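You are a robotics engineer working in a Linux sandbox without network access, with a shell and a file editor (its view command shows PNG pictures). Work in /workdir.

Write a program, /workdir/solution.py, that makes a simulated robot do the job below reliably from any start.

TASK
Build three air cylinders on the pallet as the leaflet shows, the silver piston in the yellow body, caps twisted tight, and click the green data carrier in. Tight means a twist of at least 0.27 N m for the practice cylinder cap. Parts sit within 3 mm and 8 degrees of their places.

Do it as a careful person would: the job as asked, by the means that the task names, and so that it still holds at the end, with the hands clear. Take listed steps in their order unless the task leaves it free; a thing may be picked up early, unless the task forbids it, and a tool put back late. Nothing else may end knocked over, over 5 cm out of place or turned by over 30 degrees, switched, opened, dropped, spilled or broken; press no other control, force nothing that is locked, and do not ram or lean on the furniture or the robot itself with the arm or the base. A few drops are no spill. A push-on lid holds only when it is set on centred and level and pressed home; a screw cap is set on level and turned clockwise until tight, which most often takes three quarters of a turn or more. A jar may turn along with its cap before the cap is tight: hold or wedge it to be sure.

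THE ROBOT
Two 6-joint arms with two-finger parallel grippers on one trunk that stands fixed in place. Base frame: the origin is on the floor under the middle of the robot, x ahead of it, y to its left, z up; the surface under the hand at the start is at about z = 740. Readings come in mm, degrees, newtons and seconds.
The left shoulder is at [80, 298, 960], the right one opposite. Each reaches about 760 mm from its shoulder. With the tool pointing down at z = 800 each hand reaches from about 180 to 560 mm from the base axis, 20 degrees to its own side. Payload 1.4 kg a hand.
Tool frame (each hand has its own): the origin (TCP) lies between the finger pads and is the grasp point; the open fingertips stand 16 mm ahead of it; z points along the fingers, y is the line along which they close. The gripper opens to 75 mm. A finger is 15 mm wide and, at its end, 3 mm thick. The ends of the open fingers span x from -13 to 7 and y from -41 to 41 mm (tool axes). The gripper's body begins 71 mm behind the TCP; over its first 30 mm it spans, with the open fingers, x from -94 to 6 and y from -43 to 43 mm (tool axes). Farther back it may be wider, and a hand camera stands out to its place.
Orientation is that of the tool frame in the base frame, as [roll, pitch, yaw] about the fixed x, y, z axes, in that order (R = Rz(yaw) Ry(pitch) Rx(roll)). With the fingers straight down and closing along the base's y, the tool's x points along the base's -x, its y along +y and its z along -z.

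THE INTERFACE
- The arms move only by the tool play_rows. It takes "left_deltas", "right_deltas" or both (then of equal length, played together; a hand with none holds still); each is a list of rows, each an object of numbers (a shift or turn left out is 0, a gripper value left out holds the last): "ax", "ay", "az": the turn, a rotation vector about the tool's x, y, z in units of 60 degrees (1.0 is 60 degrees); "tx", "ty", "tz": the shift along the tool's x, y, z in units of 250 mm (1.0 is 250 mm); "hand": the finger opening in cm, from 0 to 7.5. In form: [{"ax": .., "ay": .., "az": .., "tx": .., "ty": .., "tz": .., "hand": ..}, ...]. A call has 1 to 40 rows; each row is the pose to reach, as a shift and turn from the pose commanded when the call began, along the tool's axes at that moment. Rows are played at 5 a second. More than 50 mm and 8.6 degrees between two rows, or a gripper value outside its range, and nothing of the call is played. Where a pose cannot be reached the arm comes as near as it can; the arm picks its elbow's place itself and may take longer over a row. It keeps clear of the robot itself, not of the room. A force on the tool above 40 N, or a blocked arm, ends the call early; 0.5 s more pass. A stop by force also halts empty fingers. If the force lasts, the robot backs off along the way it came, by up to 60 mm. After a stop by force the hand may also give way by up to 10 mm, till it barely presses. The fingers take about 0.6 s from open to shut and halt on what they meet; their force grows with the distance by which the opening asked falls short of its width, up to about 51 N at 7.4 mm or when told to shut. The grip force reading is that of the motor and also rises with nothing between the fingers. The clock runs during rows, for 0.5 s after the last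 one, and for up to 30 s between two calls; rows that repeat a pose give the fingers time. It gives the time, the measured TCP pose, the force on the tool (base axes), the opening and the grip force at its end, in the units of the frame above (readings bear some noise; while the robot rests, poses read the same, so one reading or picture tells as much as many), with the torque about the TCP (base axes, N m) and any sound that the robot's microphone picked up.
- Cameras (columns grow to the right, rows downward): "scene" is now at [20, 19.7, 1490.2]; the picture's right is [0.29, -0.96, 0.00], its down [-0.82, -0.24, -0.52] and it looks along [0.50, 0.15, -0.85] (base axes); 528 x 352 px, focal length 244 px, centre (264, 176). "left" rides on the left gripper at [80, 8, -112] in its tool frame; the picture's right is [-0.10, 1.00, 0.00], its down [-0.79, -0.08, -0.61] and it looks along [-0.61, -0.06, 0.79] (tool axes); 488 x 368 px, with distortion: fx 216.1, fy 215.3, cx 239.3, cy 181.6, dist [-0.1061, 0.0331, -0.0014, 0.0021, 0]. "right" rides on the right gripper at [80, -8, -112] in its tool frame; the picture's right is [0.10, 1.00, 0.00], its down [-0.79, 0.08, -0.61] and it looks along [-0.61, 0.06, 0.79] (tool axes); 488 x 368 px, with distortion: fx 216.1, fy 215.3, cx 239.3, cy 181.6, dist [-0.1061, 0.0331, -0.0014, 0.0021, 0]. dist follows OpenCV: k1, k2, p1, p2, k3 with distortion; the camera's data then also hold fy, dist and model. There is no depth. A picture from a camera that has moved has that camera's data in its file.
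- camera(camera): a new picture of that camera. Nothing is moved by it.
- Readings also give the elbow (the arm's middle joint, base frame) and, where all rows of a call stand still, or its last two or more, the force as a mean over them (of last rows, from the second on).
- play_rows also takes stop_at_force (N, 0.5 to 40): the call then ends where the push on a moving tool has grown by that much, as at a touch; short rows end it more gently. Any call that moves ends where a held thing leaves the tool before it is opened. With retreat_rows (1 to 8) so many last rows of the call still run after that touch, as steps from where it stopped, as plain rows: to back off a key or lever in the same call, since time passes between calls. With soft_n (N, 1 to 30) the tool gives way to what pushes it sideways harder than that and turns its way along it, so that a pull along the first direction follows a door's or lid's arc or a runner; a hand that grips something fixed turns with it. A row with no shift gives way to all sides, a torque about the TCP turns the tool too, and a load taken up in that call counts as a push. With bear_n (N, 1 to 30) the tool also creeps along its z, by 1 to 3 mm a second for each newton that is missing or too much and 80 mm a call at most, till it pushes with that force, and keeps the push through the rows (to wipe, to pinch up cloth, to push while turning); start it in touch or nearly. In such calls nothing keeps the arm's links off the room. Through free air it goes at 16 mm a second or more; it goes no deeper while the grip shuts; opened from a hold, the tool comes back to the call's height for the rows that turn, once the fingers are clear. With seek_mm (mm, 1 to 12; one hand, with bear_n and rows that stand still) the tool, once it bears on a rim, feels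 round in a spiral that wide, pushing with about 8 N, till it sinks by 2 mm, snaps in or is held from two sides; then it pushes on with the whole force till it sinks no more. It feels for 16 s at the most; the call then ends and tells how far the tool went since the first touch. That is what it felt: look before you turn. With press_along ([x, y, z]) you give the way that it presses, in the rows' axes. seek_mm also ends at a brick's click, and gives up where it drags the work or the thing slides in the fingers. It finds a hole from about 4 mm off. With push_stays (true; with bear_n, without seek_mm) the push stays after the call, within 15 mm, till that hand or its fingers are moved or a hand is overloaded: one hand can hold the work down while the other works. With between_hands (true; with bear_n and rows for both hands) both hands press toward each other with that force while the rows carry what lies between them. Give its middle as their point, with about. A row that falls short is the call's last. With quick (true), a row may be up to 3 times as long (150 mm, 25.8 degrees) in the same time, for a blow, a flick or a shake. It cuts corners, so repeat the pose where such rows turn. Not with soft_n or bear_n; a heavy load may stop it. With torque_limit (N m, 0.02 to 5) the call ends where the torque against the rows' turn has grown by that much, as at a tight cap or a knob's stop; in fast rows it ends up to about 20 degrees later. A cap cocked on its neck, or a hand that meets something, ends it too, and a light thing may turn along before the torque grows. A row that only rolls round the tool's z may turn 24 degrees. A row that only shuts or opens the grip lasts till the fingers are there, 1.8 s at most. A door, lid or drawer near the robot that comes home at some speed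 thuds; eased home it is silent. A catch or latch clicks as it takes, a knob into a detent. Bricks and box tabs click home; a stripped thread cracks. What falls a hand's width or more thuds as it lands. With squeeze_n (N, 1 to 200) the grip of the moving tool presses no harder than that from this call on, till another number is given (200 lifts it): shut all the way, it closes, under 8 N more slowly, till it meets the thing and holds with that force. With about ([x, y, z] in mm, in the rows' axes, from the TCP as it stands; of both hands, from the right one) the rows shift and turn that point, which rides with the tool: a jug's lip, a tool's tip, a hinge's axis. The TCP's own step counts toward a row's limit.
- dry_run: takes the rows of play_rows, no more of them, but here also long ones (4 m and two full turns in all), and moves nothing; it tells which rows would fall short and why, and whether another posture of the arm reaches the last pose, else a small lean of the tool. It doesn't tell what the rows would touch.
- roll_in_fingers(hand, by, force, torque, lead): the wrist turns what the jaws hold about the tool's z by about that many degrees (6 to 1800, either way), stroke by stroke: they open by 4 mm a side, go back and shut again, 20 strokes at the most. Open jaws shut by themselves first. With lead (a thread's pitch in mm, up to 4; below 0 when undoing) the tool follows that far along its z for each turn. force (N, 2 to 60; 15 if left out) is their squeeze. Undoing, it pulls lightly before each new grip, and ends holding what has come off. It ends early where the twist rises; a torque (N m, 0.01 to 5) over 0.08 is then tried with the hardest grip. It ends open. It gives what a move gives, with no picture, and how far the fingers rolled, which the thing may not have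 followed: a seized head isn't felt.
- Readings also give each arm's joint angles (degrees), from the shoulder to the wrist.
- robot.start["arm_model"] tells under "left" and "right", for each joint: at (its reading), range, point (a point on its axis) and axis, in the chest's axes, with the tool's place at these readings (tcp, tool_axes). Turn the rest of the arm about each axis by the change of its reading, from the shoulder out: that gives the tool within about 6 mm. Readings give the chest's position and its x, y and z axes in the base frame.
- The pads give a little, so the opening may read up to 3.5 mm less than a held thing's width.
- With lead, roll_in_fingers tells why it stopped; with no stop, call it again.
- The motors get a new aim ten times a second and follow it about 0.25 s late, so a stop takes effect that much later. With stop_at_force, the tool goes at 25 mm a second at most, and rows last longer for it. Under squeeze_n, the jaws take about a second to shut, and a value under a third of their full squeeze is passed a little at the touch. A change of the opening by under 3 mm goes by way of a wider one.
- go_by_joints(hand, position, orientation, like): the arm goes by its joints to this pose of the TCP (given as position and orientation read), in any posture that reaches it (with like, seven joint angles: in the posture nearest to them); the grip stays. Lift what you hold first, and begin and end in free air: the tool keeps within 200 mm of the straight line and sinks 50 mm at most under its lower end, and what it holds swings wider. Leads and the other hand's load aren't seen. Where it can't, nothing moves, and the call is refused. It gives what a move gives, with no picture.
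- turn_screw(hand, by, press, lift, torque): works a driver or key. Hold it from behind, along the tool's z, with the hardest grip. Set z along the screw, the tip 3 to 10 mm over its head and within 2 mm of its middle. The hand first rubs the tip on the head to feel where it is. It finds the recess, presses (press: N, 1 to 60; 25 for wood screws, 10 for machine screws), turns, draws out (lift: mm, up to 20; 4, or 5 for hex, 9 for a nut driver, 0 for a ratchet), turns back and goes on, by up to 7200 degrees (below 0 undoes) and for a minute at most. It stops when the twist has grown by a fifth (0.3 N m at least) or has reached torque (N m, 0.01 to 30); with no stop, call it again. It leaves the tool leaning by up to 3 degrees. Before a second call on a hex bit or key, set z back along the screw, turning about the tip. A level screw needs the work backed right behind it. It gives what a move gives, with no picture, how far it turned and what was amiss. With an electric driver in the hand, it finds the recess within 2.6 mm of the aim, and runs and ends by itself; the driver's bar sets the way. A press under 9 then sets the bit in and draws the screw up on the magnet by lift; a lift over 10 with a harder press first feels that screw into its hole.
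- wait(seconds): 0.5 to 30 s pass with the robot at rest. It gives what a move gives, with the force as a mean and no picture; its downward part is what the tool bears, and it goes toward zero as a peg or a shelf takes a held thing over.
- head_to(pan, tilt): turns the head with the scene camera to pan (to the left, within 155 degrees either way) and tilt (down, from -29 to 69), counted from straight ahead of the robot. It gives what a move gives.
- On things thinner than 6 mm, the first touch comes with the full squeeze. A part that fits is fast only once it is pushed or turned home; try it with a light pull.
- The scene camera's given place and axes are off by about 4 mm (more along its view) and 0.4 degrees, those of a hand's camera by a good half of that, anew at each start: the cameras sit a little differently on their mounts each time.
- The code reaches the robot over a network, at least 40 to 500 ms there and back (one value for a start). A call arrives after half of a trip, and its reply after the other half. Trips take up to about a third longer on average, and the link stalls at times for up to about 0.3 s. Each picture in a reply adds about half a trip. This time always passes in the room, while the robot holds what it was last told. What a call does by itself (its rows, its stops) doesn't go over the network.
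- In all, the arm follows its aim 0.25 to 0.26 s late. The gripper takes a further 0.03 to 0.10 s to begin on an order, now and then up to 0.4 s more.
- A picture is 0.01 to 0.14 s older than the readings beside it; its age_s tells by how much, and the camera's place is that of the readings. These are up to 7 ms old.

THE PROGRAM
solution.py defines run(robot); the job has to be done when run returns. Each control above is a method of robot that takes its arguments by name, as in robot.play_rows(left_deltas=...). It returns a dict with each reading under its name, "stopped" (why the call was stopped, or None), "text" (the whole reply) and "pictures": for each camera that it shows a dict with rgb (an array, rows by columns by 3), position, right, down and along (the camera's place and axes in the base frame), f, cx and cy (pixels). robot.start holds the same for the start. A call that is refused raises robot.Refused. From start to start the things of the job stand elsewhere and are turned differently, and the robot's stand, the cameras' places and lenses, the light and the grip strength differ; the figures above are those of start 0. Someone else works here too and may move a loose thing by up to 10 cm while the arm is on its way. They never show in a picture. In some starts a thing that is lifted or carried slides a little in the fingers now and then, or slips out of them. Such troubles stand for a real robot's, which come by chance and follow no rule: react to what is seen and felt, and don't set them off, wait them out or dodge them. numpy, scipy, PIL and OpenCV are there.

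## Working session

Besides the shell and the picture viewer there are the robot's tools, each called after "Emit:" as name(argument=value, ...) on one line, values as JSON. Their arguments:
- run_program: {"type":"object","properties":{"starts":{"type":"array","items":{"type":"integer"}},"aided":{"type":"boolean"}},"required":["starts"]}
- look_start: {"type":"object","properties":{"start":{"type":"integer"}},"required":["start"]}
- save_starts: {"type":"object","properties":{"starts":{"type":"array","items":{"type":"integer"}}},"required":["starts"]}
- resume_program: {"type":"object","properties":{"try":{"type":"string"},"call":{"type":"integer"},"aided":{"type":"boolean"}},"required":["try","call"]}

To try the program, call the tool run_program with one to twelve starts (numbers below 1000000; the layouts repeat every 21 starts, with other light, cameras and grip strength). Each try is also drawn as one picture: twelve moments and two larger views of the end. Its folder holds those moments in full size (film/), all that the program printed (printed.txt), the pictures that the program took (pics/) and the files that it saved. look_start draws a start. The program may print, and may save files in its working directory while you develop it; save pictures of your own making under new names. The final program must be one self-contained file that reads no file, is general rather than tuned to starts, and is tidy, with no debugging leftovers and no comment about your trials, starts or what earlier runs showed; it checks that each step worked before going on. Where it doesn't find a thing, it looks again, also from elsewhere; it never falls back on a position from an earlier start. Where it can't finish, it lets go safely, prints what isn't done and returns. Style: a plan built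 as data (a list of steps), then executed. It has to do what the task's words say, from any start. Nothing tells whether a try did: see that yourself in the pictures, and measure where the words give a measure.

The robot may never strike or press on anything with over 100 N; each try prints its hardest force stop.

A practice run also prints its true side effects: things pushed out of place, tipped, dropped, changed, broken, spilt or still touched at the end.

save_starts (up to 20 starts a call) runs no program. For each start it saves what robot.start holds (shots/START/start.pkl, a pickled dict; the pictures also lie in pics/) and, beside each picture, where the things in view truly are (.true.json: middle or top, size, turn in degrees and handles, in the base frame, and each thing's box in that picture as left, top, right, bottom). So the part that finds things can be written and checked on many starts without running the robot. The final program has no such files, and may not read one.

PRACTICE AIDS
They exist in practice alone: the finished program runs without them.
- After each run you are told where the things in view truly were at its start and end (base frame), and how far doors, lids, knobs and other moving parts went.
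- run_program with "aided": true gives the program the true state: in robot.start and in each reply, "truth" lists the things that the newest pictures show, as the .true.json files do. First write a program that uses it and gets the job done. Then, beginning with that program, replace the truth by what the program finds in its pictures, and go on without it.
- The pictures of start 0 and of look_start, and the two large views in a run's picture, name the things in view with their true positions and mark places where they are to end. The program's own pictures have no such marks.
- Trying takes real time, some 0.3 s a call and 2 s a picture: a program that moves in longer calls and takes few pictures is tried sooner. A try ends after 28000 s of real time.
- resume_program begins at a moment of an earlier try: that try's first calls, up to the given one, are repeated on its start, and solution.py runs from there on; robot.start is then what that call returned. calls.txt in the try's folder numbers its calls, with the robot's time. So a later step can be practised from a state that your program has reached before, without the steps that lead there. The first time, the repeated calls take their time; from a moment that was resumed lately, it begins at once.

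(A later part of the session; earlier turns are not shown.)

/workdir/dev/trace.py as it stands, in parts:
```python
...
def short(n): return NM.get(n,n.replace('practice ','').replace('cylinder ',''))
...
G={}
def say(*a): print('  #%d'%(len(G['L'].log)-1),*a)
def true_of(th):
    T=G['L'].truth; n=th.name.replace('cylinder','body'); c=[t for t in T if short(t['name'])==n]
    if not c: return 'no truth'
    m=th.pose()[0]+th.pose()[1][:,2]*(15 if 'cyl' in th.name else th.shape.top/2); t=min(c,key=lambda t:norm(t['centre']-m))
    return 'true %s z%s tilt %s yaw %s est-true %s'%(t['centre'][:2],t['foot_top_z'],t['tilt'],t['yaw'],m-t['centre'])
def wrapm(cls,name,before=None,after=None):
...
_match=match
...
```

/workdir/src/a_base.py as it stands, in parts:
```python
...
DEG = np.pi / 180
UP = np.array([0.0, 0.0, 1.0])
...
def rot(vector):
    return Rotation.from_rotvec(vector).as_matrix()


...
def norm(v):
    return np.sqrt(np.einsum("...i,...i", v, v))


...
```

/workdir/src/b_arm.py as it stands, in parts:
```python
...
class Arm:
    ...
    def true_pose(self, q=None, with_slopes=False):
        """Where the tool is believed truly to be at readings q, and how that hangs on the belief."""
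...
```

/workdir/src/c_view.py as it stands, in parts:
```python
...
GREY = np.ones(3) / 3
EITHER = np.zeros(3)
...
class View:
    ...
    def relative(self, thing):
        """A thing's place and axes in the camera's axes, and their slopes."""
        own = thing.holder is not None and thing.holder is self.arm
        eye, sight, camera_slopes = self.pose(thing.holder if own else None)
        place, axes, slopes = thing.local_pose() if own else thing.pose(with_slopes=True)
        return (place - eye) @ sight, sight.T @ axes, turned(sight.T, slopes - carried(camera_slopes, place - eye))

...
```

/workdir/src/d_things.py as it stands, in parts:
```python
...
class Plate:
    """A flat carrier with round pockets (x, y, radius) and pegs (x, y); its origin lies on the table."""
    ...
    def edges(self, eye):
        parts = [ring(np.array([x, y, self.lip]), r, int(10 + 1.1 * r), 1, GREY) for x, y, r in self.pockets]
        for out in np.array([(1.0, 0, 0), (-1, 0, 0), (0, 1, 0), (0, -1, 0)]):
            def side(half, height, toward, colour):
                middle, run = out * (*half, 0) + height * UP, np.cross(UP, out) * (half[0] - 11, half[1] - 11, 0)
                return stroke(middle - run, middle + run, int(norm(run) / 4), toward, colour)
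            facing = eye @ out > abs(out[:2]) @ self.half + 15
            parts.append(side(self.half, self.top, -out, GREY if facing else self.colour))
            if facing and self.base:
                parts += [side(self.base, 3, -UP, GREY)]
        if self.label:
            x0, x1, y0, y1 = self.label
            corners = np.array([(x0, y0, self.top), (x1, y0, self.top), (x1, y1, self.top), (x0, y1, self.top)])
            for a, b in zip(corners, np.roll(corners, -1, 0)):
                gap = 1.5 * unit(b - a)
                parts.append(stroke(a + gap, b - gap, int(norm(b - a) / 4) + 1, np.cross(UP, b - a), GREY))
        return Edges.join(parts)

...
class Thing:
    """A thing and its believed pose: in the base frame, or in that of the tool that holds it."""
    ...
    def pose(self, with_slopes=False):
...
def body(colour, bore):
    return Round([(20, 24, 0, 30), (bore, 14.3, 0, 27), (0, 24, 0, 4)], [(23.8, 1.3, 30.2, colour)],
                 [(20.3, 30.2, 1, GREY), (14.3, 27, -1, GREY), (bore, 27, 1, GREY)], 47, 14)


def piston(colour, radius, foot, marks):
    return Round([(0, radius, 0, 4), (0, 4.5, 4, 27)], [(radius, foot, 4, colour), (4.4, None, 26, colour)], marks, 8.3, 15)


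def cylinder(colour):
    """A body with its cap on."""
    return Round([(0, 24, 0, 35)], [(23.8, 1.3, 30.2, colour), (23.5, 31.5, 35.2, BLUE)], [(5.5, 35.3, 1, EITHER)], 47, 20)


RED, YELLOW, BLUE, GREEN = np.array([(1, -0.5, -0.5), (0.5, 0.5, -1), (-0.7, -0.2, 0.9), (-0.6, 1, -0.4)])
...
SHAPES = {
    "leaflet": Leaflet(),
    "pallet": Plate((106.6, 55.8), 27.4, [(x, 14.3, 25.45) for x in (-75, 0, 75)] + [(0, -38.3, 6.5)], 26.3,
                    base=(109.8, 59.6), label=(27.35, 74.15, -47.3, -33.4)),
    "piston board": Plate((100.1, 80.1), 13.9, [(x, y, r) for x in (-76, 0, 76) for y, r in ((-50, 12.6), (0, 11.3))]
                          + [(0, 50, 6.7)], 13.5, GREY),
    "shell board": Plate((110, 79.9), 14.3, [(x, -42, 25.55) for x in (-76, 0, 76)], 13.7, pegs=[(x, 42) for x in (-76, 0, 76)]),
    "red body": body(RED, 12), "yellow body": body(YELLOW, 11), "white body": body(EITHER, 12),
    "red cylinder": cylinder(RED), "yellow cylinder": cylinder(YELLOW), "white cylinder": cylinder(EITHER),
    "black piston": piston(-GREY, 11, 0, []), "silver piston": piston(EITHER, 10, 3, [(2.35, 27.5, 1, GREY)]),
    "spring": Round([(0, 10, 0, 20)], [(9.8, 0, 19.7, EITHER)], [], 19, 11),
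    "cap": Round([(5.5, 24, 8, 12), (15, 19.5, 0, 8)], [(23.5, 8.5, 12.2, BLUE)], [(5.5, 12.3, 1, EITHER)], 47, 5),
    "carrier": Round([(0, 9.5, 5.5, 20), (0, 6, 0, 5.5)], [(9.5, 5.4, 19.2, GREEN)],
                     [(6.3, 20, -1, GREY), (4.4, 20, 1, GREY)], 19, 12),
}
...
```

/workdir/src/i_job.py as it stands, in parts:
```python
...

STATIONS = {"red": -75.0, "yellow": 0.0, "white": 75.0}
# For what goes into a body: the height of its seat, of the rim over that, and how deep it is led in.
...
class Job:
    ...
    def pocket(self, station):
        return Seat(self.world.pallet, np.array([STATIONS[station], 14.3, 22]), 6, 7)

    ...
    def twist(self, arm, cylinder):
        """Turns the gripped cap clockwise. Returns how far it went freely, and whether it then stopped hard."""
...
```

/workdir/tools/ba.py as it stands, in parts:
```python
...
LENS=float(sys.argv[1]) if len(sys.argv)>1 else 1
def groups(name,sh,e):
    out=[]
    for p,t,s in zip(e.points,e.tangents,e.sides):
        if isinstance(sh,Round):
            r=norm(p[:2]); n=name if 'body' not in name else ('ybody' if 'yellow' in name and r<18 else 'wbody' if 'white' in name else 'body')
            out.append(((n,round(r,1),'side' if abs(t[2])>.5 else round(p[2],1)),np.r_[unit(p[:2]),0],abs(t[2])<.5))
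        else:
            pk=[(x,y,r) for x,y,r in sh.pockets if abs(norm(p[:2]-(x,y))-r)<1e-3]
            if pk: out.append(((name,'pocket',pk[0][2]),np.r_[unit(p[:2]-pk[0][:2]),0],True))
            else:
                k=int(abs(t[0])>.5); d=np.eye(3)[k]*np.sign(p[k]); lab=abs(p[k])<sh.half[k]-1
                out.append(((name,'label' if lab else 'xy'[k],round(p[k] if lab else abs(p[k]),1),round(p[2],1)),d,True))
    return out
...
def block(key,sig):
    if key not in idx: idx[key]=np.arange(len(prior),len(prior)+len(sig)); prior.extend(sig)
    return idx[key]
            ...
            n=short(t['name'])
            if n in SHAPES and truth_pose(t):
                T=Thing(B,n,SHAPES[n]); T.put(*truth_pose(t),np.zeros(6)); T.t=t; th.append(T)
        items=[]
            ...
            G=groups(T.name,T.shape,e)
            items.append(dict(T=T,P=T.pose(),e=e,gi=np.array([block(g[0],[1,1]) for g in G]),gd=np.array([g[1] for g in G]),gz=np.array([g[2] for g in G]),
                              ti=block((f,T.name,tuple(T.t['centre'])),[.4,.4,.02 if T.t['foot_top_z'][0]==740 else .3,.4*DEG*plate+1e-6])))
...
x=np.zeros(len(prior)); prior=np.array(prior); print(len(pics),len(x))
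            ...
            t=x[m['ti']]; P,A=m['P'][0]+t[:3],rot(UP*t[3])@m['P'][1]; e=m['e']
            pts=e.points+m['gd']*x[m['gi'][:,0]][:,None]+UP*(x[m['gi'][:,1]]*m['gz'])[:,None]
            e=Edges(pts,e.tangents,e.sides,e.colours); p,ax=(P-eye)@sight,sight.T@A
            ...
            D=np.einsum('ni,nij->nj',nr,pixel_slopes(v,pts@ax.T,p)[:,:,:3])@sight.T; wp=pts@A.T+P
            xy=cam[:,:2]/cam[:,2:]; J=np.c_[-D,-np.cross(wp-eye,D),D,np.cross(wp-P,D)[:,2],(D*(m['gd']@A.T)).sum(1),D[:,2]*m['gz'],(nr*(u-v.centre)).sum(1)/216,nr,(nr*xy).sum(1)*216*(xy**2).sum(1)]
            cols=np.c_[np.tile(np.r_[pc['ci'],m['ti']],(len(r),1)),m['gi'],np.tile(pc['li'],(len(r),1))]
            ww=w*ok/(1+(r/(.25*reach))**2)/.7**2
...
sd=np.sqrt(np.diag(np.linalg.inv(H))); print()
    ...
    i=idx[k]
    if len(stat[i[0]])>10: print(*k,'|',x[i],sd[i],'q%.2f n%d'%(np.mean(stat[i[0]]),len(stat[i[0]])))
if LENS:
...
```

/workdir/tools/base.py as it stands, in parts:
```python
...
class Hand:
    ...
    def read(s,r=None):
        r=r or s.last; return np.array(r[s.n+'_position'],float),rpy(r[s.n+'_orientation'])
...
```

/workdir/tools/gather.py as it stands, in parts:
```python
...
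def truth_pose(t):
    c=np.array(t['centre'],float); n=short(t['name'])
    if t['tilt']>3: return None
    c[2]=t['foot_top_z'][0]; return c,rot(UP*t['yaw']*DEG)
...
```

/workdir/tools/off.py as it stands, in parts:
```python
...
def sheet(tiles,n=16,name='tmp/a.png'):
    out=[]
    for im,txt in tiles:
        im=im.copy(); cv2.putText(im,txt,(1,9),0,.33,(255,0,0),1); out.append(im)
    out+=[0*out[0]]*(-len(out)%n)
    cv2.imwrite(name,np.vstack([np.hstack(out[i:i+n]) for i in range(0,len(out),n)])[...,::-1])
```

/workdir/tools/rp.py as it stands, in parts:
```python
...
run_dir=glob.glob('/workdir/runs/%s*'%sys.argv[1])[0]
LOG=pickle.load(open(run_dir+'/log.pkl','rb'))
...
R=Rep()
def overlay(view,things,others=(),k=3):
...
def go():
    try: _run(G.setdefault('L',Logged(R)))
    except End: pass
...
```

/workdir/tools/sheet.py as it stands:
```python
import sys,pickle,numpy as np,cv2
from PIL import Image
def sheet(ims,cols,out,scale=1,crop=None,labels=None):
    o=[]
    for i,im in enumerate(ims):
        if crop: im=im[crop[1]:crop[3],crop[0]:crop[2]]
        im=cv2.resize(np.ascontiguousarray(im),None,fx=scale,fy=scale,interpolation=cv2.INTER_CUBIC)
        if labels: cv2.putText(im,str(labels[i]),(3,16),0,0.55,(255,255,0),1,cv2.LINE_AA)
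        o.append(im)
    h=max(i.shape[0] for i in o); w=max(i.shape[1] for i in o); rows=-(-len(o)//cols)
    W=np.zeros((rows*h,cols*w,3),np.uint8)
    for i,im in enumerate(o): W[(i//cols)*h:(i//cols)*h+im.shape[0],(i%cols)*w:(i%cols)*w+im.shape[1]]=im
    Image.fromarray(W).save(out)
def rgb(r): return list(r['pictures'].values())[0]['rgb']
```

```bash
cd /workdir; cat > tmp/hg.py <<'EOF'
out=[]
def lk(v,w,a):
    T=G['L'].truth; got=[]
    for th in w.fixtures[1:]:
        t=[t for t in T if short(t['name'])==th.name]
        if th.known and t:
            p,A,_=v.relative(th)
            if norm(p)<330 and p[2]>30:
                f=_match(v,th,w.things)
                if f and f.count>60 and f.quality>.6: got.append(dict(name=th.name,t=t[0],rel=(p+f.twist[:3],rot(f.twist[3:])@A),q=f.quality))
    out.append(dict(run=run_dir,hand=a.name,pic=LOG[R.i][2]['pictures'][a.name],hidden=v.hidden>0,cam=v.pose()[:2],got=got,truth=T,width=a.width))
wrapm(World,'look',after=lk)
go()
pickle.dump(out,open('g_%s.pkl'%run_dir.split('/')[-1],'wb'))
EOF
export OPENBLAS_NUM_THREADS=1; (python tools/rp.py 028_start63 tmp/hg.py >/dev/null &  python tools/rp.py 028_start66 tmp/hg.py | tail -1; wait); ls -la tmp/g_028*
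python - <<'EOF'
s=open('/workdir/tools/ba.py').read()
s=s.replace("T=Thing(B,n,SHAPES[n])","T=Thing(B,n)").replace("if n in SHAPES and truth_pose(t)","if n in SHAPES and n!='leaflet' and truth_pose(t)")
s=s.replace("def groups(name,sh,e):","def pocket_of(name,sh,p):\n    pk=[(x,y) for x,y,r in getattr(sh,'pockets',[]) if abs(norm(p[:2]-(x,y))-r)<1e-3]\n    return block((name,'at')+pk[0],[2,2]) if pk else block(('none',),[1e-6,1e-6])\ndef groups(name,sh,e):")
s=s.replace("items.append(dict(T=T,","items.append(dict(pi=np.array([pocket_of(T.name,T.shape,p) for p in e.points]),T=T,")
s=s.replace("pts=e.points+","pts=e.points+np.c_[x[m['pi']],np.zeros(len(e.points))]+")
s=s.replace("(nr*xy).sum(1)*216*(xy**2).sum(1)]","(nr*xy).sum(1)*216*(xy**2).sum(1),(D@A)[:,:2]]")
s=s.replace("np.tile(pc['li'],(len(r),1))]","np.tile(pc['li'],(len(r),1)),m['pi']]")
s=s.replace("    if len(stat[i[0]])>10: print","    if len(k)>1 and k[1]=='at': print(*k,'|',x[i],sd[i])\n    elif len(stat[i[0]])>10: print")
open('/workdir/tools/ba.py','w').write(s)
EOF
time python tools/ba.py 1 2>&1 | grep -v "^0[0-9][0-9]_" | cut -c1-150
```

```text
tighten red - the red cylinder is not where it was
-rw-r--r-- 1 agent agent 107514685 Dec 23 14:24 tmp/g_028_start63.pkl
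-rw-r--r-- 1 agent agent 101729524 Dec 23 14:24 tmp/g_028_start66.pkl
387 3366
rms 0.645 rms 0.376 rms 0.306 rms 0.264 rms 0.258 rms 0.254 
black piston 11.0 0.0 | [-0.04  0.33] [0.04 0.19] q0.92 n999
black piston 11.0 4.0 | [0.08 0.22] [0.04 0.19] q0.92 n873
black piston 4.4 side | [0.11 0.  ] [0.03 1.  ] q0.58 n539
black piston 4.4 26.0 | [-0.13  0.7 ] [0.05 0.19] q0.88 n682
body 12.0 27.0 | [ 0.02 -0.97] [0.05 0.2 ] q0.59 n352
body 14.3 27.0 | [ 0.03 -0.76] [0.04 0.19] q0.60 n401
body 20.3 30.2 | [ 0.05 -0.59] [0.03 0.17] q0.82 n1281
body 23.8 side | [-0.08  0.  ] [0.03 1.  ] q0.77 n670
body 23.8 1.3 | [-0.1  -0.52] [0.06 0.22] q0.83 n632
body 23.8 30.2 | [-0.09 -0.62] [0.05 0.19] q0.80 n931
cap 23.5 12.2 | [ 0.16 -0.74] [0.03 0.18] q0.98 n2164
cap 23.5 8.5 | [-0.18 -0.72] [0.04 0.19] q0.89 n1814
cap 5.5 12.3 | [ 0.03 -0.62] [0.02 0.18] q0.94 n1571
carrier 4.4 20.0 | [ 0.   -0.21] [0.03 0.18] q0.76 n820
carrier 6.3 20.0 | [-0.04 -0.24] [0.02 0.18] q0.77 n963
carrier 9.5 side | [0.04 0.  ] [0.03 1.  ] q0.76 n368
carrier 9.5 19.2 | [-0.05 -0.33] [0.05 0.19] q0.80 n696
carrier 9.5 5.4 | [-0.05 -0.43] [0.06 0.2 ] q0.82 n642
pallet at -75 14.3 | [ 0.71 -0.3 ] [0.03 0.02]
pallet at 0 -38.3 | [0.01 0.24] [0.03 0.03]
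pallet at 0 14.3 | [-0.12 -0.4 ] [0.02 0.02]
pallet at 75 14.3 | [-0.86 -0.24] [0.03 0.02]
pallet label -33.4 27.4 | [-0.28  0.88] [0.02 0.16] q0.87 n2786
pallet label -47.3 27.4 | [-0.44  0.9 ] [0.03 0.16] q0.78 n2733
pallet label 27.4 27.4 | [-0.36  0.86] [0.03 0.16] q0.85 n956
pallet label 74.2 27.4 | [-0.89  0.98] [0.04 0.16] q0.82 n875
pallet pocket 25.45 | [-0.36  0.83] [0.01 0.15] q0.91 n19784
pallet pocket 6.5 | [-0.06  0.72] [0.01 0.15] q0.85 n3912
pallet x 106.6 27.4 | [-1.25  0.68] [0.04 0.15] q0.87 n3962
pallet x 109.8 3.0 | [-1.21  1.15] [0.06 0.19] q0.81 n718
pallet y 55.8 27.4 | [-0.53  0.66] [0.02 0.15] q0.84 n8755
pallet y 59.6 3.0 | [-0.53  1.41] [0.03 0.16] q0.88 n3425
piston board at -76 -50 | [ 0.   -0.14] [0.06 0.07]
piston board at -76 0 | [-0.01 -0.16] [0.06 0.07]
piston board at 0 -50 | [-0.04 -0.1 ] [0.06 0.07]
piston board at 0 0 | [-0.02 -0.19] [0.06 0.08]
piston board at 0 50 | [-0.04 -0.22] [0.07 0.1 ]
piston board at 76 -50 | [-0.09 -0.07] [0.06 0.08]
piston board at 76 0 | [-0.08 -0.06] [0.06 0.09]
piston board pocket 11.3 | [-0.    0.14] [0.02 0.16] q0.80 n4016
piston board pocket 12.6 | [-0.04 -0.04] [0.02 0.16] q0.85 n4362
piston board pocket 6.7 | [-0.04  0.44] [0.03 0.18] q0.88 n764
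piston board x 100.1 13.9 | [0.04 0.05] [0.05 0.16] q0.98 n1859
piston board y 80.1 13.9 | [0.09 0.19] [0.05 0.17] q0.98 n2318
shell board at -76 -42 | [ 0.07 -0.29] [0.05 0.06]
shell board at 0 -42 | [ 0.01 -0.26] [0.04 0.05]
shell board at 76 -42 | [ 0.02 -0.25] [0.04 0.06]
shell board pocket 25.55 | [-0.05 -0.37] [0.01 0.16] q0.88 n9026
shell board x 110.0 14.3 | [ 0.06 -0.3 ] [0.05 0.16] q0.83 n2802
shell board y 79.9 14.3 | [ 0.21 -0.25] [0.05 0.17] q0.77 n2512
silver piston 10.0 3.0 | [-0.42  0.45] [0.12 0.31] q0.81 n179
silver piston 10.0 4.0 | [-0.03  0.16] [0.09 0.32] q0.67 n187
silver piston 2.3 27.5 | [-0.08  0.  ] [0.11 0.28] q0.77 n46
silver piston 2.4 27.5 | [ 0.01 -0.04] [0.05 0.23] q0.77 n177
silver piston 4.4 side | [0.33 0.  ] [0.07 1.  ] q0.73 n107
silver piston 4.4 26.0 | [-0.51 -0.12] [0.1  0.26] q0.60 n160
spring 9.8 side | [-0.15  0.  ] [0.02 1.  ] q0.64 n1999
spring 9.8 0.0 | [-0.26  0.09] [0.03 0.17] q0.69 n2345
spring 9.8 19.7 | [-0.17  0.43] [0.03 0.17] q0.67 n2509
wbody 12.0 27.0 | [ 0.11 -0.82] [0.02 0.18] q0.88 n850
wbody 14.3 27.0 | [-0.02 -0.57] [0.02 0.18] q0.95 n948
wbody 20.3 30.2 | [ 0.04 -0.55] [0.02 0.18] q0.95 n1204
wbody 23.8 side | [0.17 0.  ] [0.03 1.  ] q0.86 n549
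wbody 23.8 1.3 | [ 0.17 -0.2 ] [0.06 0.25] q0.74 n412
wbody 23.8 30.2 | [-0.04 -0.39] [0.04 0.18] q0.97 n889
ybody 11.0 27.0 | [ 0.1  -0.78] [0.03 0.18] q0.91 n482
ybody 14.3 27.0 | [-0.17 -0.61] [0.03 0.18] q0.91 n592
{'pallet': (15, np.float64(0.42)), 'black piston': (16, np.float64(0.2)), 'shell board': (13, np.float64(0.21)), 'spring': (33, np.float64(0.47)), 'ca
real	0m37.857s
user	0m33.961s
sys	0m3.764s
```

```bash
cd /workdir; python - <<'EOF'
p='src/d_things.py'; s=open(p).read()
def rep(a,b):
    global s
    assert a in s,a
    s=s.replace(a,b)
rep('side(self.base, 3, -UP, GREY)','side(self.base, 4.2, -UP, GREY)')
rep('''Plate((106.6, 55.8), 27.4, [(x, 14.3, 25.45) for x in (-75, 0, 75)] + [(0, -38.3, 6.5)], 26.3,
                    base=(109.8, 59.6), label=(27.35, 74.15, -47.3, -33.4)),''','''Plate((105.3, 55.25), 28.1, [(x, 14, 25.07) for x in (-74.1, 0, 74.1)] + [(0, -38, 6.44)], 27.1,
                    base=(108.55, 59.05), label=(27.05, 73.3, -46.8, -33.05)),''')
rep('Plate((100.1, 80.1), 13.9,','Plate((100.1, 80.1), 14,')
rep('Plate((110, 79.9), 14.3, [(x, -42, 25.55) for x in (-76, 0, 76)], 13.7,','Plate((110, 80.1), 14, [(x, -42.2, 25.5) for x in (-76, 0, 76)], 13.35,')
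rep('''[(23.8, 1.3, 30.2, colour)],
                 [(20.3, 30.2, 1, GREY), (14.3, 27, -1, GREY), (bore, 27, 1, GREY)]''','''[(23.8, 0.9, 29.65, colour)],
                 [(20.35, 29.65, 1, GREY), (14.3, 26.35, -1, GREY), (bore + 0.1, 26.2, 1, GREY)]''')
rep('[(23.8, 1.3, 30.2, colour), (23.5, 31.5, 35.2, BLUE)], [(5.5, 35.3, 1, EITHER)]','[(23.8, 0.9, 29.65, colour), (23.55, 30.8, 34.5, BLUE)], [(5.5, 34.7, 1, EITHER)]')
rep('[(23.5, 8.5, 12.2, BLUE)], [(5.5, 12.3, 1, EITHER)]','[(23.55, 7.8, 11.5, BLUE)], [(5.5, 11.7, 1, EITHER)]')
rep('[(9.5, 5.4, 19.2, GREEN)],\n                     [(6.3, 20, -1, GREY), (4.4, 20, 1, GREY)]','[(9.5, 5, 18.9, GREEN)],\n                     [(6.3, 19.8, -1, GREY), (4.4, 19.8, 1, GREY)]')
rep('[(9.8, 0, 19.7, EITHER)]','[(9.6, 0.1, 20.1, EITHER)]')
rep('[(radius, foot, 4, colour), (4.4, None, 26, colour)]','[(radius, foot, 4.2, colour), (4.4, None, 26.5, colour)]')
rep('piston(-GREY, 11, 0, [])','piston(-GREY, 11, 0.3, [])')
open(p,'w').write(s)
p='src/i_job.py'; s=open(p).read()
rep('{"red": -75.0, "yellow": 0.0, "white": 75.0}','{"red": -74.0, "yellow": 0.0, "white": 74.0}')
rep('14.3, 22','14, 22'); rep('-38.3','-38')
open(p,'w').write(s)
EOF
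export OPENBLAS_NUM_THREADS=1; time python tools/ba.py 1 2>&1 | grep -v "^0[0-9][0-9]_" | cut -c1-150 | grep -v "piston board"
```

```text
387 3370
rms 0.697 rms 0.397 rms 0.308 rms 0.265 rms 0.258 rms 0.254 
black piston 11.0 0.3 | [-0.04  0.07] [0.04 0.19] q0.92 n999
black piston 11.0 4.2 | [0.08 0.06] [0.04 0.19] q0.91 n872
black piston 4.4 side | [0.12 0.  ] [0.03 1.  ] q0.59 n538
black piston 4.4 26.5 | [-0.13  0.23] [0.05 0.19] q0.87 n682
body 12.1 26.2 | [-0.08 -0.27] [0.05 0.19] q0.62 n351
body 14.3 26.4 | [ 0.03 -0.18] [0.04 0.19] q0.62 n395
body 20.3 29.6 | [ 0.02 -0.08] [0.07 0.2 ] q0.80 n134
body 20.4 29.6 | [-0.02 -0.13] [0.03 0.17] q0.80 n1147
body 23.8 side | [-0.11  0.  ] [0.03 1.  ] q0.76 n622
body 23.8 0.9 | [-0.11 -0.19] [0.06 0.21] q0.81 n631
body 23.8 29.6 | [-0.1  -0.14] [0.05 0.18] q0.80 n931
cap 23.6 11.5 | [ 0.11 -0.08] [0.03 0.18] q0.98 n2163
cap 23.6 7.8 | [-0.24 -0.08] [0.04 0.18] q0.89 n1816
cap 5.5 11.7 | [ 0.03 -0.07] [0.02 0.17] q0.94 n1571
carrier 4.4 19.8 | [-0.   -0.02] [0.03 0.18] q0.77 n822
carrier 6.3 19.8 | [-0.02 -0.05] [0.02 0.18] q0.79 n961
carrier 9.5 side | [0.05 0.  ] [0.03 1.  ] q0.76 n368
carrier 9.5 18.9 | [-0.03 -0.03] [0.05 0.19] q0.81 n693
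carrier 9.5 5.0 | [-0.04 -0.06] [0.06 0.2 ] q0.82 n642
pallet at -74.1 14 | [-0.07 -0.02] [0.03 0.02]
pallet at 0 -38 | [ 0.02 -0.04] [0.03 0.03]
pallet at 0 14 | [-0.09 -0.11] [0.02 0.02]
pallet at 74.1 14 | [0.02 0.05] [0.03 0.02]
pallet label -33.0 28.1 | [0.06 0.19] [0.02 0.15] q0.87 n2790
pallet label -46.8 28.1 | [0.04 0.2 ] [0.03 0.15] q0.78 n2738
pallet label 27.0 28.1 | [-0.05  0.15] [0.03 0.16] q0.85 n958
pallet label 73.3 28.1 | [-0.05  0.26] [0.04 0.16] q0.82 n877
pallet pocket 25.07 | [0.01 0.05] [0.01 0.15] q0.91 n19525
pallet pocket 6.44 | [-0.   -0.07] [0.01 0.15] q0.84 n3913
pallet x 105.3 28.1 | [ 0.04 -0.05] [0.04 0.15] q0.87 n3947
pallet x 108.6 4.2 | [0.2 0.1] [0.06 0.18] q0.82 n740
pallet y 55.2 28.1 | [ 0.   -0.03] [0.02 0.15] q0.84 n8779
pallet y 59.0 4.2 | [0.   0.23] [0.03 0.16] q0.88 n3458
shell board at -76 -42.2 | [ 0.07 -0.09] [0.05 0.06]
shell board at 0 -42.2 | [-0.   -0.06] [0.04 0.05]
shell board at 76 -42.2 | [-0.02 -0.05] [0.04 0.06]
shell board pocket 25.5 | [-0.01 -0.03] [0.01 0.16] q0.88 n9031
shell board x 110.0 14.0 | [0.05 0.01] [0.05 0.16] q0.82 n2797
shell board y 80.1 14.0 | [0.01 0.03] [0.05 0.16] q0.77 n2513
silver piston 10.0 3.0 | [-0.46  0.38] [0.13 0.31] q0.81 n178
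silver piston 10.0 4.2 | [-0.04 -0.01] [0.09 0.32] q0.68 n187
silver piston 2.3 27.5 | [-0.05  0.02] [0.11 0.28] q0.77 n46
silver piston 2.4 27.5 | [ 0.01 -0.01] [0.05 0.22] q0.77 n177
silver piston 4.4 side | [0.35 0.  ] [0.07 1.  ] q0.74 n107
silver piston 4.4 26.5 | [-0.46 -0.61] [0.1  0.26] q0.60 n160
spring 9.6 side | [-0.02  0.  ] [0.02 1.  ] q0.63 n1996
spring 9.6 0.1 | [-0.16 -0.01] [0.04 0.17] q0.68 n2350
spring 9.6 20.1 | [-0.06  0.15] [0.03 0.16] q0.66 n2508
wbody 12.1 26.2 | [ 0.   -0.09] [0.02 0.18] q0.88 n844
wbody 14.3 26.4 | [-0.02  0.02] [0.02 0.17] q0.96 n942
wbody 20.3 29.6 | [-0.01 -0.07] [0.06 0.2 ] q0.95 n129
wbody 20.4 29.6 | [-0.02 -0.07] [0.02 0.17] q0.95 n1075
wbody 23.8 side | [0.17 0.  ] [0.03 1.  ] q0.86 n529
wbody 23.8 0.9 | [0.16 0.16] [0.06 0.26] q0.74 n394
wbody 23.8 29.6 | [-0.04  0.09] [0.04 0.18] q0.97 n889
ybody 11.1 26.2 | [-0.   -0.06] [0.03 0.18] q0.88 n481
ybody 14.3 26.4 | [-0.18 -0.05] [0.03 0.18] q0.87 n590
{'pallet': (15, np.float64(0.42)), 'black piston': (17, np.float64(0.19)), 'shell board': (13, np.float64(0.21)), 'spring': (33, np.float64(0.49)), 'c
real	0m43.705s
user	0m38.729s
sys	0m4.170s
```

```bash
cd /workdir; cat > tmp/h1.py <<'EOF'
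R.stop=620; A=int(os.environ.get('A',560))
def pl(r,a,aims,*k,**kw):
    if R.i>=A: say(a.name[0],'aim-q',np.round((a.aim-a.q)/DEG,1).tolist(),'q',(a.q/DEG),'tcp',a.true_pose()[0],'F',r[a.name+'_contact_force'],'w',a.width)
S={}
wrapm(Arm,'play',after=pl)
wrapm(Job,'tighten',lambda j,st:S.update(c=j.bodies[st]))
ims=[]
def lk(v,w,a):
    if R.i>=A: ims.append(overlay(v,[S['c']],w.things,2)[150:650,200:800]); say('look',a.name,S['c'].pose()[0],true_of(S['c']))
wrapm(World,'look',after=lk)
go()
sheet(ims[:12],3,'a.png',labels=list(range(12)))
EOF
OPENBLAS_NUM_THREADS=1 python tools/rp.py 028_start63 tmp/h1.py | sed -n '/#560/,$p' | grep -v find_fix | cut -c1-200
```

```text
  #560 look left [495.7 207.6 806.5] true [504.0, 209.0] z[806.0, 836.0] tilt 0 yaw -106.0 est-true [-8.3 -1.3  0.5]
  #560   held [ 3.9  0.1 36.1] w 46.8 q0.73 n80 s3 [ 0.2  0.7 -0.4] true [504.0, 209.0] z[806.0, 836.0] tilt 0 yaw -106.0 est-true [-8.3 -1.3  0.5]
  #561 l aim-q [-0.1, -2.4, 0.4, 0.5, 1.1, -0.7] q [12.1 40.6 73.1 53.4 90.9  0. ] tcp [492.7 208.7 869.7] F [0.4, -1.0, -2.6] w 46.8
  #562 l aim-q [-0.1, -2.4, 1.8, -1.7, -1.4, -1.0] q [ 29.9  20.4 100.9  38.   72.5  -6.8] tcp [373.   71.2 891.8] F [6.6, -4.1, 0.5] w 46.8
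  #563 l aim-q [-0.3, 0.9, 1.4, -1.3, -1.5, -1.1] q [ 29.8  20.8 101.3  37.6  72.4  -6.9] tcp [372.   71.4 889.1] F [0.0, -0.5, 3.0] w 46.8
  #564 look left [371.1  58.7 855. ] true [380.0, 67.0] z[844.0, 893.0] tilt 18 yaw -136.0 est-true [-8.6 -3.5  1.2]
  #565 r aim-q [0.4, 0.7, 0.7, -1.6, 1.1, -1.0] q [ 53.6  12.6 156.3 -65.5  96.6  -8.9] tcp [319.4   0.6 877.8] F [1.2, -1.1, 5.1] w 74.9
  #566 look right [371.1  58.7 855. ] true [380.0, 67.0] z[843.0, 892.0] tilt 18 yaw -136.0 est-true [-8.6 -3.5  2.2]
  #567 r aim-q [-0.0, 1.2, -0.8, -0.9, -1.0, -1.1] q [ 53.   18.1 149.9 -66.5  96.1  -9.2] tcp [337.4  23.1 880.7] F [-4.3, -3.2, 4.2] w 74.9
  #568 look right [371.3  58.6 854.5] true [380.0, 67.0] z[842.0, 892.0] tilt 18 yaw -136.0 est-true [-8.4 -3.6  1.7]
  #569 r aim-q [-0.4, 1.3, -0.8, 1.2, -1.2, -1.2] q [ 53.   20.5 147.2 -65.8  95.9  -9.3] tcp [343.8  32.3 875.8] F [-4.4, -2.6, 3.7] w 74.9
  #570 look right [371.7  58.1 854. ] true [379.0, 67.0] z[842.0, 892.0] tilt 18 yaw -136.0 est-true [-7.  -4.1  1.2]
  #571 r aim-q [-0.4, 1.4, -1.0, 1.4, -1.1, -1.1] q [ 52.6  26.4 140.1 -64.5  95.5  -9.5] tcp [363.   55.  867.1] F [-4.3, -3.6, 2.7] w 74.9
  #572 look right [371.6  57.9 853.7] true [379.0, 67.0] z[842.0, 891.0] tilt 18 yaw -136.0 est-true [-7.  -4.3  1.9]
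  #573 r aim-q [-0.1, -1.7, -0.7, 1.5, 1.2, -0.2] q [ 52.5  25.9 140.1 -62.3  95.8  -9.4] tcp [362.   50.9 861.2] F [0.7, 1.0, -5.1] w 74.9
  #574 r aim-q [-0.1, 1.4, -0.1, -2.3, 0.8, 0.0] q [ 52.7  26.6 140.1 -64.   96.3  -9.4] tcp [364.5  51.4 862.9] F [-1.9, -2.8, 6.0] w 74.9
  #575 r aim-q [0.1, 1.0, -0.1, -1.3, -0.9, 0.0] q [ 52.6  27.  140.1 -65.   95.9  -9.4] tcp [365.   52.8 863.7] F [-1.6, -1.3, 4.5] w 74.9
  #576 r aim-q [0.0, 1.0, -0.1, -1.3, -0.9, -0.0] q [ 52.6  27.1 140.1 -65.1  95.9  -9.4] tcp [365.1  52.8 863.5] F [-3.1, -1.0, 3.9] w 47.1
  #577 l aim-q [0.2, 0.7, 1.0, -1.0, -1.5, -0.8] q [ 29.3  21.  101.8  37.3  72.4  -7.2] tcp [372.   74.3 885.1] F [0.0, 0.8, 2.3] w 71.8
  #578 l aim-q [-0.5, -1.8, -0.8, 1.0, -1.3, -1.1] q [28.2 17.9 98.7 43.1 72.4 -8.3] tcp [371.8  82.  914.5] F [-0.7, -1.8, -4.4] w 72.0
  #578 handed over [ 7.6 -0.1 10.4] 47.1
  #579 l aim-q [-0.3, 0.9, -0.1, 0.7, -1.0, 1.0] q [24.  25.7 89.7 54.7 73.2 38.8] tcp [375.   78.3 917.7] F [-6.5, 1.9, -0.9] w 72.0
  #580 look left [371.7  57.8 853.6] true [381.0, 65.0] z[839.0, 889.0] tilt 19 yaw -136.0 est-true [-8.9 -2.4  3.8]
  #581 l aim-q [0.1, 0.8, 1.9, -1.7, -1.2, 0.7] q [24.3 26.5 90.6 53.1 73.2 39.3] tcp [376.5  77.2 910.2] F [0.1, 0.8, 3.5] w 71.8
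  #582 look left [371.4  57.9 853. ] true [381.0, 66.0] z[839.0, 889.0] tilt 19 yaw -136.0 est-true [-9.2 -3.2  3.2]
  #583 l aim-q [0.6, 1.2, 2.1, -2.2, -1.0, 1.1] q [24.4 27.  91.4 51.5 73.  39.5] tcp [377.7  76.4 904.5] F [0.8, 2.3, 6.1] w 71.8
  #584 look left [371.4  57.7 852.7] true [380.0, 64.0] z[834.0, 884.0] tilt 19 yaw -136.0 est-true [-8.2 -1.4  7.9]
  #584 NOT tracked red cylinder held q0.29 n110 s8 [ 0.3 -0.7 -0.5] true [380.0, 64.0] z[834.0, 884.0] tilt 19 yaw -136.0 est-true [-8.2 -1.4  7.9]
  #585 l aim-q [0.3, 1.4, 0.4, 0.9, -1.6, 0.1] q [24.1 27.9 91.3 51.6 72.  39.4] tcp [375.7  74.8 900.6] F [-6.9, 3.8, 0.9] w 71.8
  #586 l aim-q [0.1, 1.4, 0.3, 1.1, -1.5, -0.1] q [23.9 28.  91.3 51.6 71.6 39.4] tcp [375.8  74.8 900.1] F [-6.4, 3.9, 1.1] w 71.8
  #587 l aim-q [0.1, 1.4, 0.4, 1.2, -1.5, -0.1] q [23.8 28.1 91.3 51.6 71.2 39.4] tcp [375.7  74.7 899.9] F [-6.2, 2.4, 0.8] w 71.8
  #588 l aim-q [0.1, 1.4, 0.3, 1.0, -1.5, -0.1] q [23.6 28.3 91.4 51.7 70.8 39.4] tcp [375.2  74.7 899.3] F [-5.6, 3.5, 2.0] w 71.8
  #589 l aim-q [0.1, -0.5, 0.5, 0.9, -1.8, -0.1] q [23.5 28.2 91.3 51.8 70.7 39.4] tcp [375.8  75.2 899.2] F [-3.4, 2.0, -1.0] w 71.8
  #590 l aim-q [0.0, -0.6, 0.5, 0.9, -2.1, 0.0] q [23.4 28.3 91.1 51.9 70.7 39.4] tcp [376.3  75.5 899.5] F [0.0, -0.5, -1.2] w 71.8
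  #591 l aim-q [0.1, 1.2, 0.3, 1.1, -1.6, -0.1] q [23.3 28.7 91.1 52.  69.8 39.4] tcp [375.3  74.6 899.3] F [-6.0, 3.2, 0.8] w 71.8
  #592 l aim-q [0.0, -0.5, 0.4, 0.9, -1.8, -0.1] q [23.2 28.6 91.  52.2 69.7 39.4] tcp [375.2  75.  899. ] F [-2.7, 1.5, -1.2] w 71.8
  #593 l aim-q [-0.0, -0.5, 0.3, 1.0, -1.9, -0.0] q [23.1 28.6 91.1 52.2 69.7 39.3] tcp [375.2  75.4 899.1] F [-3.2, 0.7, -1.8] w 71.8
  #594 l aim-q [0.0, -0.5, 0.4, 1.1, -2.0, -0.1] q [23.  28.6 91.1 52.3 69.5 39.4] tcp [375.2  75.6 899.3] F [-2.8, 1.4, -1.7] w 71.8
  #595 l aim-q [-0.0, -0.5, 0.3, 1.0, -2.1, -0.0] q [23.  28.6 91.1 52.3 69.4 39.4] tcp [375.   75.6 899.5] F [-2.1, 0.8, -1.3] w 71.8
  #596 l aim-q [0.0, -0.5, 0.4, 1.0, -2.1, -0.0] q [22.9 28.6 91.  52.4 69.3 39.3] tcp [375.   75.7 900. ] F [-0.7, 1.0, -1.3] w 71.8
  #597 l aim-q [0.0, -0.6, 0.4, -0.3, -2.0, -0.1] q [22.8 28.6 91.  52.3 68.9 39.3] tcp [375.7  74.9 900.4] F [-1.2, 0.3, -0.8] w 71.8
  #598 l aim-q [-0.0, -0.5, 0.3, 0.9, -1.9, -0.1] q [22.8 28.6 91.  52.5 68.6 39.3] tcp [374.5  74.8 901. ] F [-3.0, 1.2, -0.9] w 71.8
  #599 look left [371.4  57.7 852.8] true [379.0, 63.0] z[830.0, 881.0] tilt 20 yaw -136.0 est-true [-7.2 -0.4 12. ]
  #599 NOT tracked red cylinder held q0.11 n109 s0 [-0.2 -0.1 -0.2] true [379.0, 63.0] z[830.0, 881.0] tilt 20 yaw -136.0 est-true [-7.2 -0.4 12. ]
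  #600 l aim-q [0.1, 1.5, 0.4, 0.8, -1.3, -0.1] q [22.7 28.9 91.  52.6 67.9 39.4] tcp [374.2  73.6 902.1] F [-4.3, 1.5, 1.5] w 71.8
  #601 l aim-q [0.0, 1.7, 0.3, 0.9, 1.2, -0.0] q [22.6 29.  91.  52.7 68.  39.3] tcp [373.8  73.7 901.8] F [-6.4, 2.0, 1.5] w 72.0
  #602 l aim-q [0.0, 1.5, 0.3, -0.3, 1.3, -0.1] q [22.5 29.4 91.1 52.5 68.  39.3] tcp [374.1  74.  898.9] F [-6.3, 2.5, 1.4] w 72.0
  #603 l aim-q [-0.0, 1.2, 0.5, -0.4, 1.0, -0.0] q [22.6 29.7 90.9 52.7 68.3 39.3] tcp [374.4  74.8 897.2] F [-2.7, 1.2, 1.2] w 39.0
  #603 from above [ 0.2  0.9 30.7] 39.0 true [379.0, 63.0] z[830.0, 881.0] tilt 20 yaw -136.0 est-true [-7.2 -0.4 12. ]
  #604 l aim-q [0.5, 1.3, -0.6, 0.7, 1.4, -1.1] q [24.1 32.5 87.2 54.9 69.2 25.8] tcp [375.   76.7 889.7] F [-8.5, 3.6, -1.4] w 39.0
  #605 l aim-q [0.3, 1.1, -0.2, 0.6, 1.4, -1.5] q [26.7 34.2 82.8 57.7 70.2  8.5] tcp [376.3  73.2 890.4] F [-6.7, 3.2, 0.6] w 38.7
  #606 l aim-q [0.4, -2.4, 0.0, 0.0, 1.0, -1.2] q [29.3 34.1 80.8 59.7 71.9 -9.2] tcp [375.9  73.4 891.4] F [0.0, 0.1, -3.8] w 39.0
  #607 l aim-q [0.4, -2.4, 1.8, 0.1, 1.2, -0.9] q [ 30.2  33.8  80.6  59.8  72.2 -15.4] tcp [376.7  71.9 892.6] F [9.6, -4.2, 0.6] w 39.0
  #608 l aim-q [0.5, -2.2, 1.6, -0.0, 1.3, -1.2] q [ 31.   33.1  81.2  59.9  72.6 -21.2] tcp [375.3  72.4 893.4] F [7.3, -3.2, -0.6] w 39.0
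  #609 l aim-q [0.5, -2.5, 1.8, -1.5, 1.2, -1.2] q [ 31.9  32.7  81.6  58.6  73.3 -27.2] tcp [379.6  69.7 891.7] F [8.7, -4.5, -0.1] w 39.0
  #610 l aim-q [0.8, -2.0, 1.4, 0.8, 0.8, -1.6] q [ 32.6  31.5  82.9  58.5  74.2 -32.8] tcp [378.4  73.1 893.1] F [8.3, -2.8, -0.3] w 38.7
  #611 l aim-q [1.1, -2.1, 1.7, 1.6, -0.3, -1.7] q [ 33.1  30.5  83.8  57.2  75.8 -38.7] tcp [385.4  75.1 894. ] F [11.4, -3.6, 0.5] w 38.5
  #612 l aim-q [1.8, -2.3, 2.1, 2.6, -2.2, -1.9] q [ 33.3  29.6  84.8  55.5  75.6 -44.5] tcp [391.9  74.6 894.7] F [13.4, -3.4, 1.4] w 38.5
  #613 l aim-q [1.9, -2.3, 2.7, 3.2, -0.9, -1.8] q [ 33.9  28.4  85.9  54.1  77.5 -50.8] tcp [398.4  75.  897.3] F [13.1, -3.3, 1.2] w 38.2
  #614 l aim-q [2.3, -2.0, 2.5, 4.8, -3.0, -1.6] q [ 34.2  26.8  87.9  51.6  77.4 -57.1] tcp [403.9  72.8 899.5] F [13.7, -3.6, 0.4] w 38.2
  #614 twist [(15, 0.05), (35, 0.06), (55, 0.1), (62, 0.07), (69, 0.04), (76, 0.11), (83, 0.31), (90, 0.35), (97, 0.43), (104, 0.52), (111, 0.59)] True
  #615 l aim-q [0.4, -0.4, 0.7, 0.1, -0.7, 0.3] q [ 33.8  26.8  87.6  51.1  77.8 -57.4] tcp [407.1  70.6 901.9] F [-3.0, 1.9, -2.6] w 38.7
  #616 l aim-q [1.3, -0.4, 1.6, 1.9, -1.2, 0.3] q [ 32.9  26.8  86.7  49.3  78.4 -57.4] tcp [422.5  71.3 907.8] F [1.6, 0.8, -0.9] w 71.5
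  #617 l aim-q [0.2, -2.2, 0.2, 0.4, -1.0, -0.6] q [ 31.7  25.6  83.8  53.2  77.5 -58.5] tcp [424.2  76.8 927.3] F [0.7, -1.9, -3.7] w 71.8
  #618 l aim-q [-0.3, -2.3, 1.7, -1.4, -1.4, 1.3] q [28.3 17.3 99.5 41.1 71.5 -8.5] tcp [374.8  78.2 917. ] F [6.2, -4.3, 1.1] w 71.8
  #619 look left [371.4  57.7 852.8] true [371.0, 72.0] z[833.0, 884.0] tilt 19 yaw -133.0 est-true [ 0.8 -9.4  9. ]
  #619 NOT tracked red cylinder held q0.05 n110 s1 [-0.   0.5 -0. ] true [371.0, 72.0] z[833.0, 884.0] tilt 19 yaw -133.0 est-true [ 0.8 -9.4  9. ]
tighten red - the red cylinder is not where it was
  #620 r aim-q [-0.2, 0.2, -0.2, -1.2, 1.3, 0.9] q [ 52.8  27.8 140.2 -65.1  93.7 -10.3] tcp [358.2  56.5 856.3] F [-2.5, -0.9, 2.4] w 47.1
replay ends at 621
```

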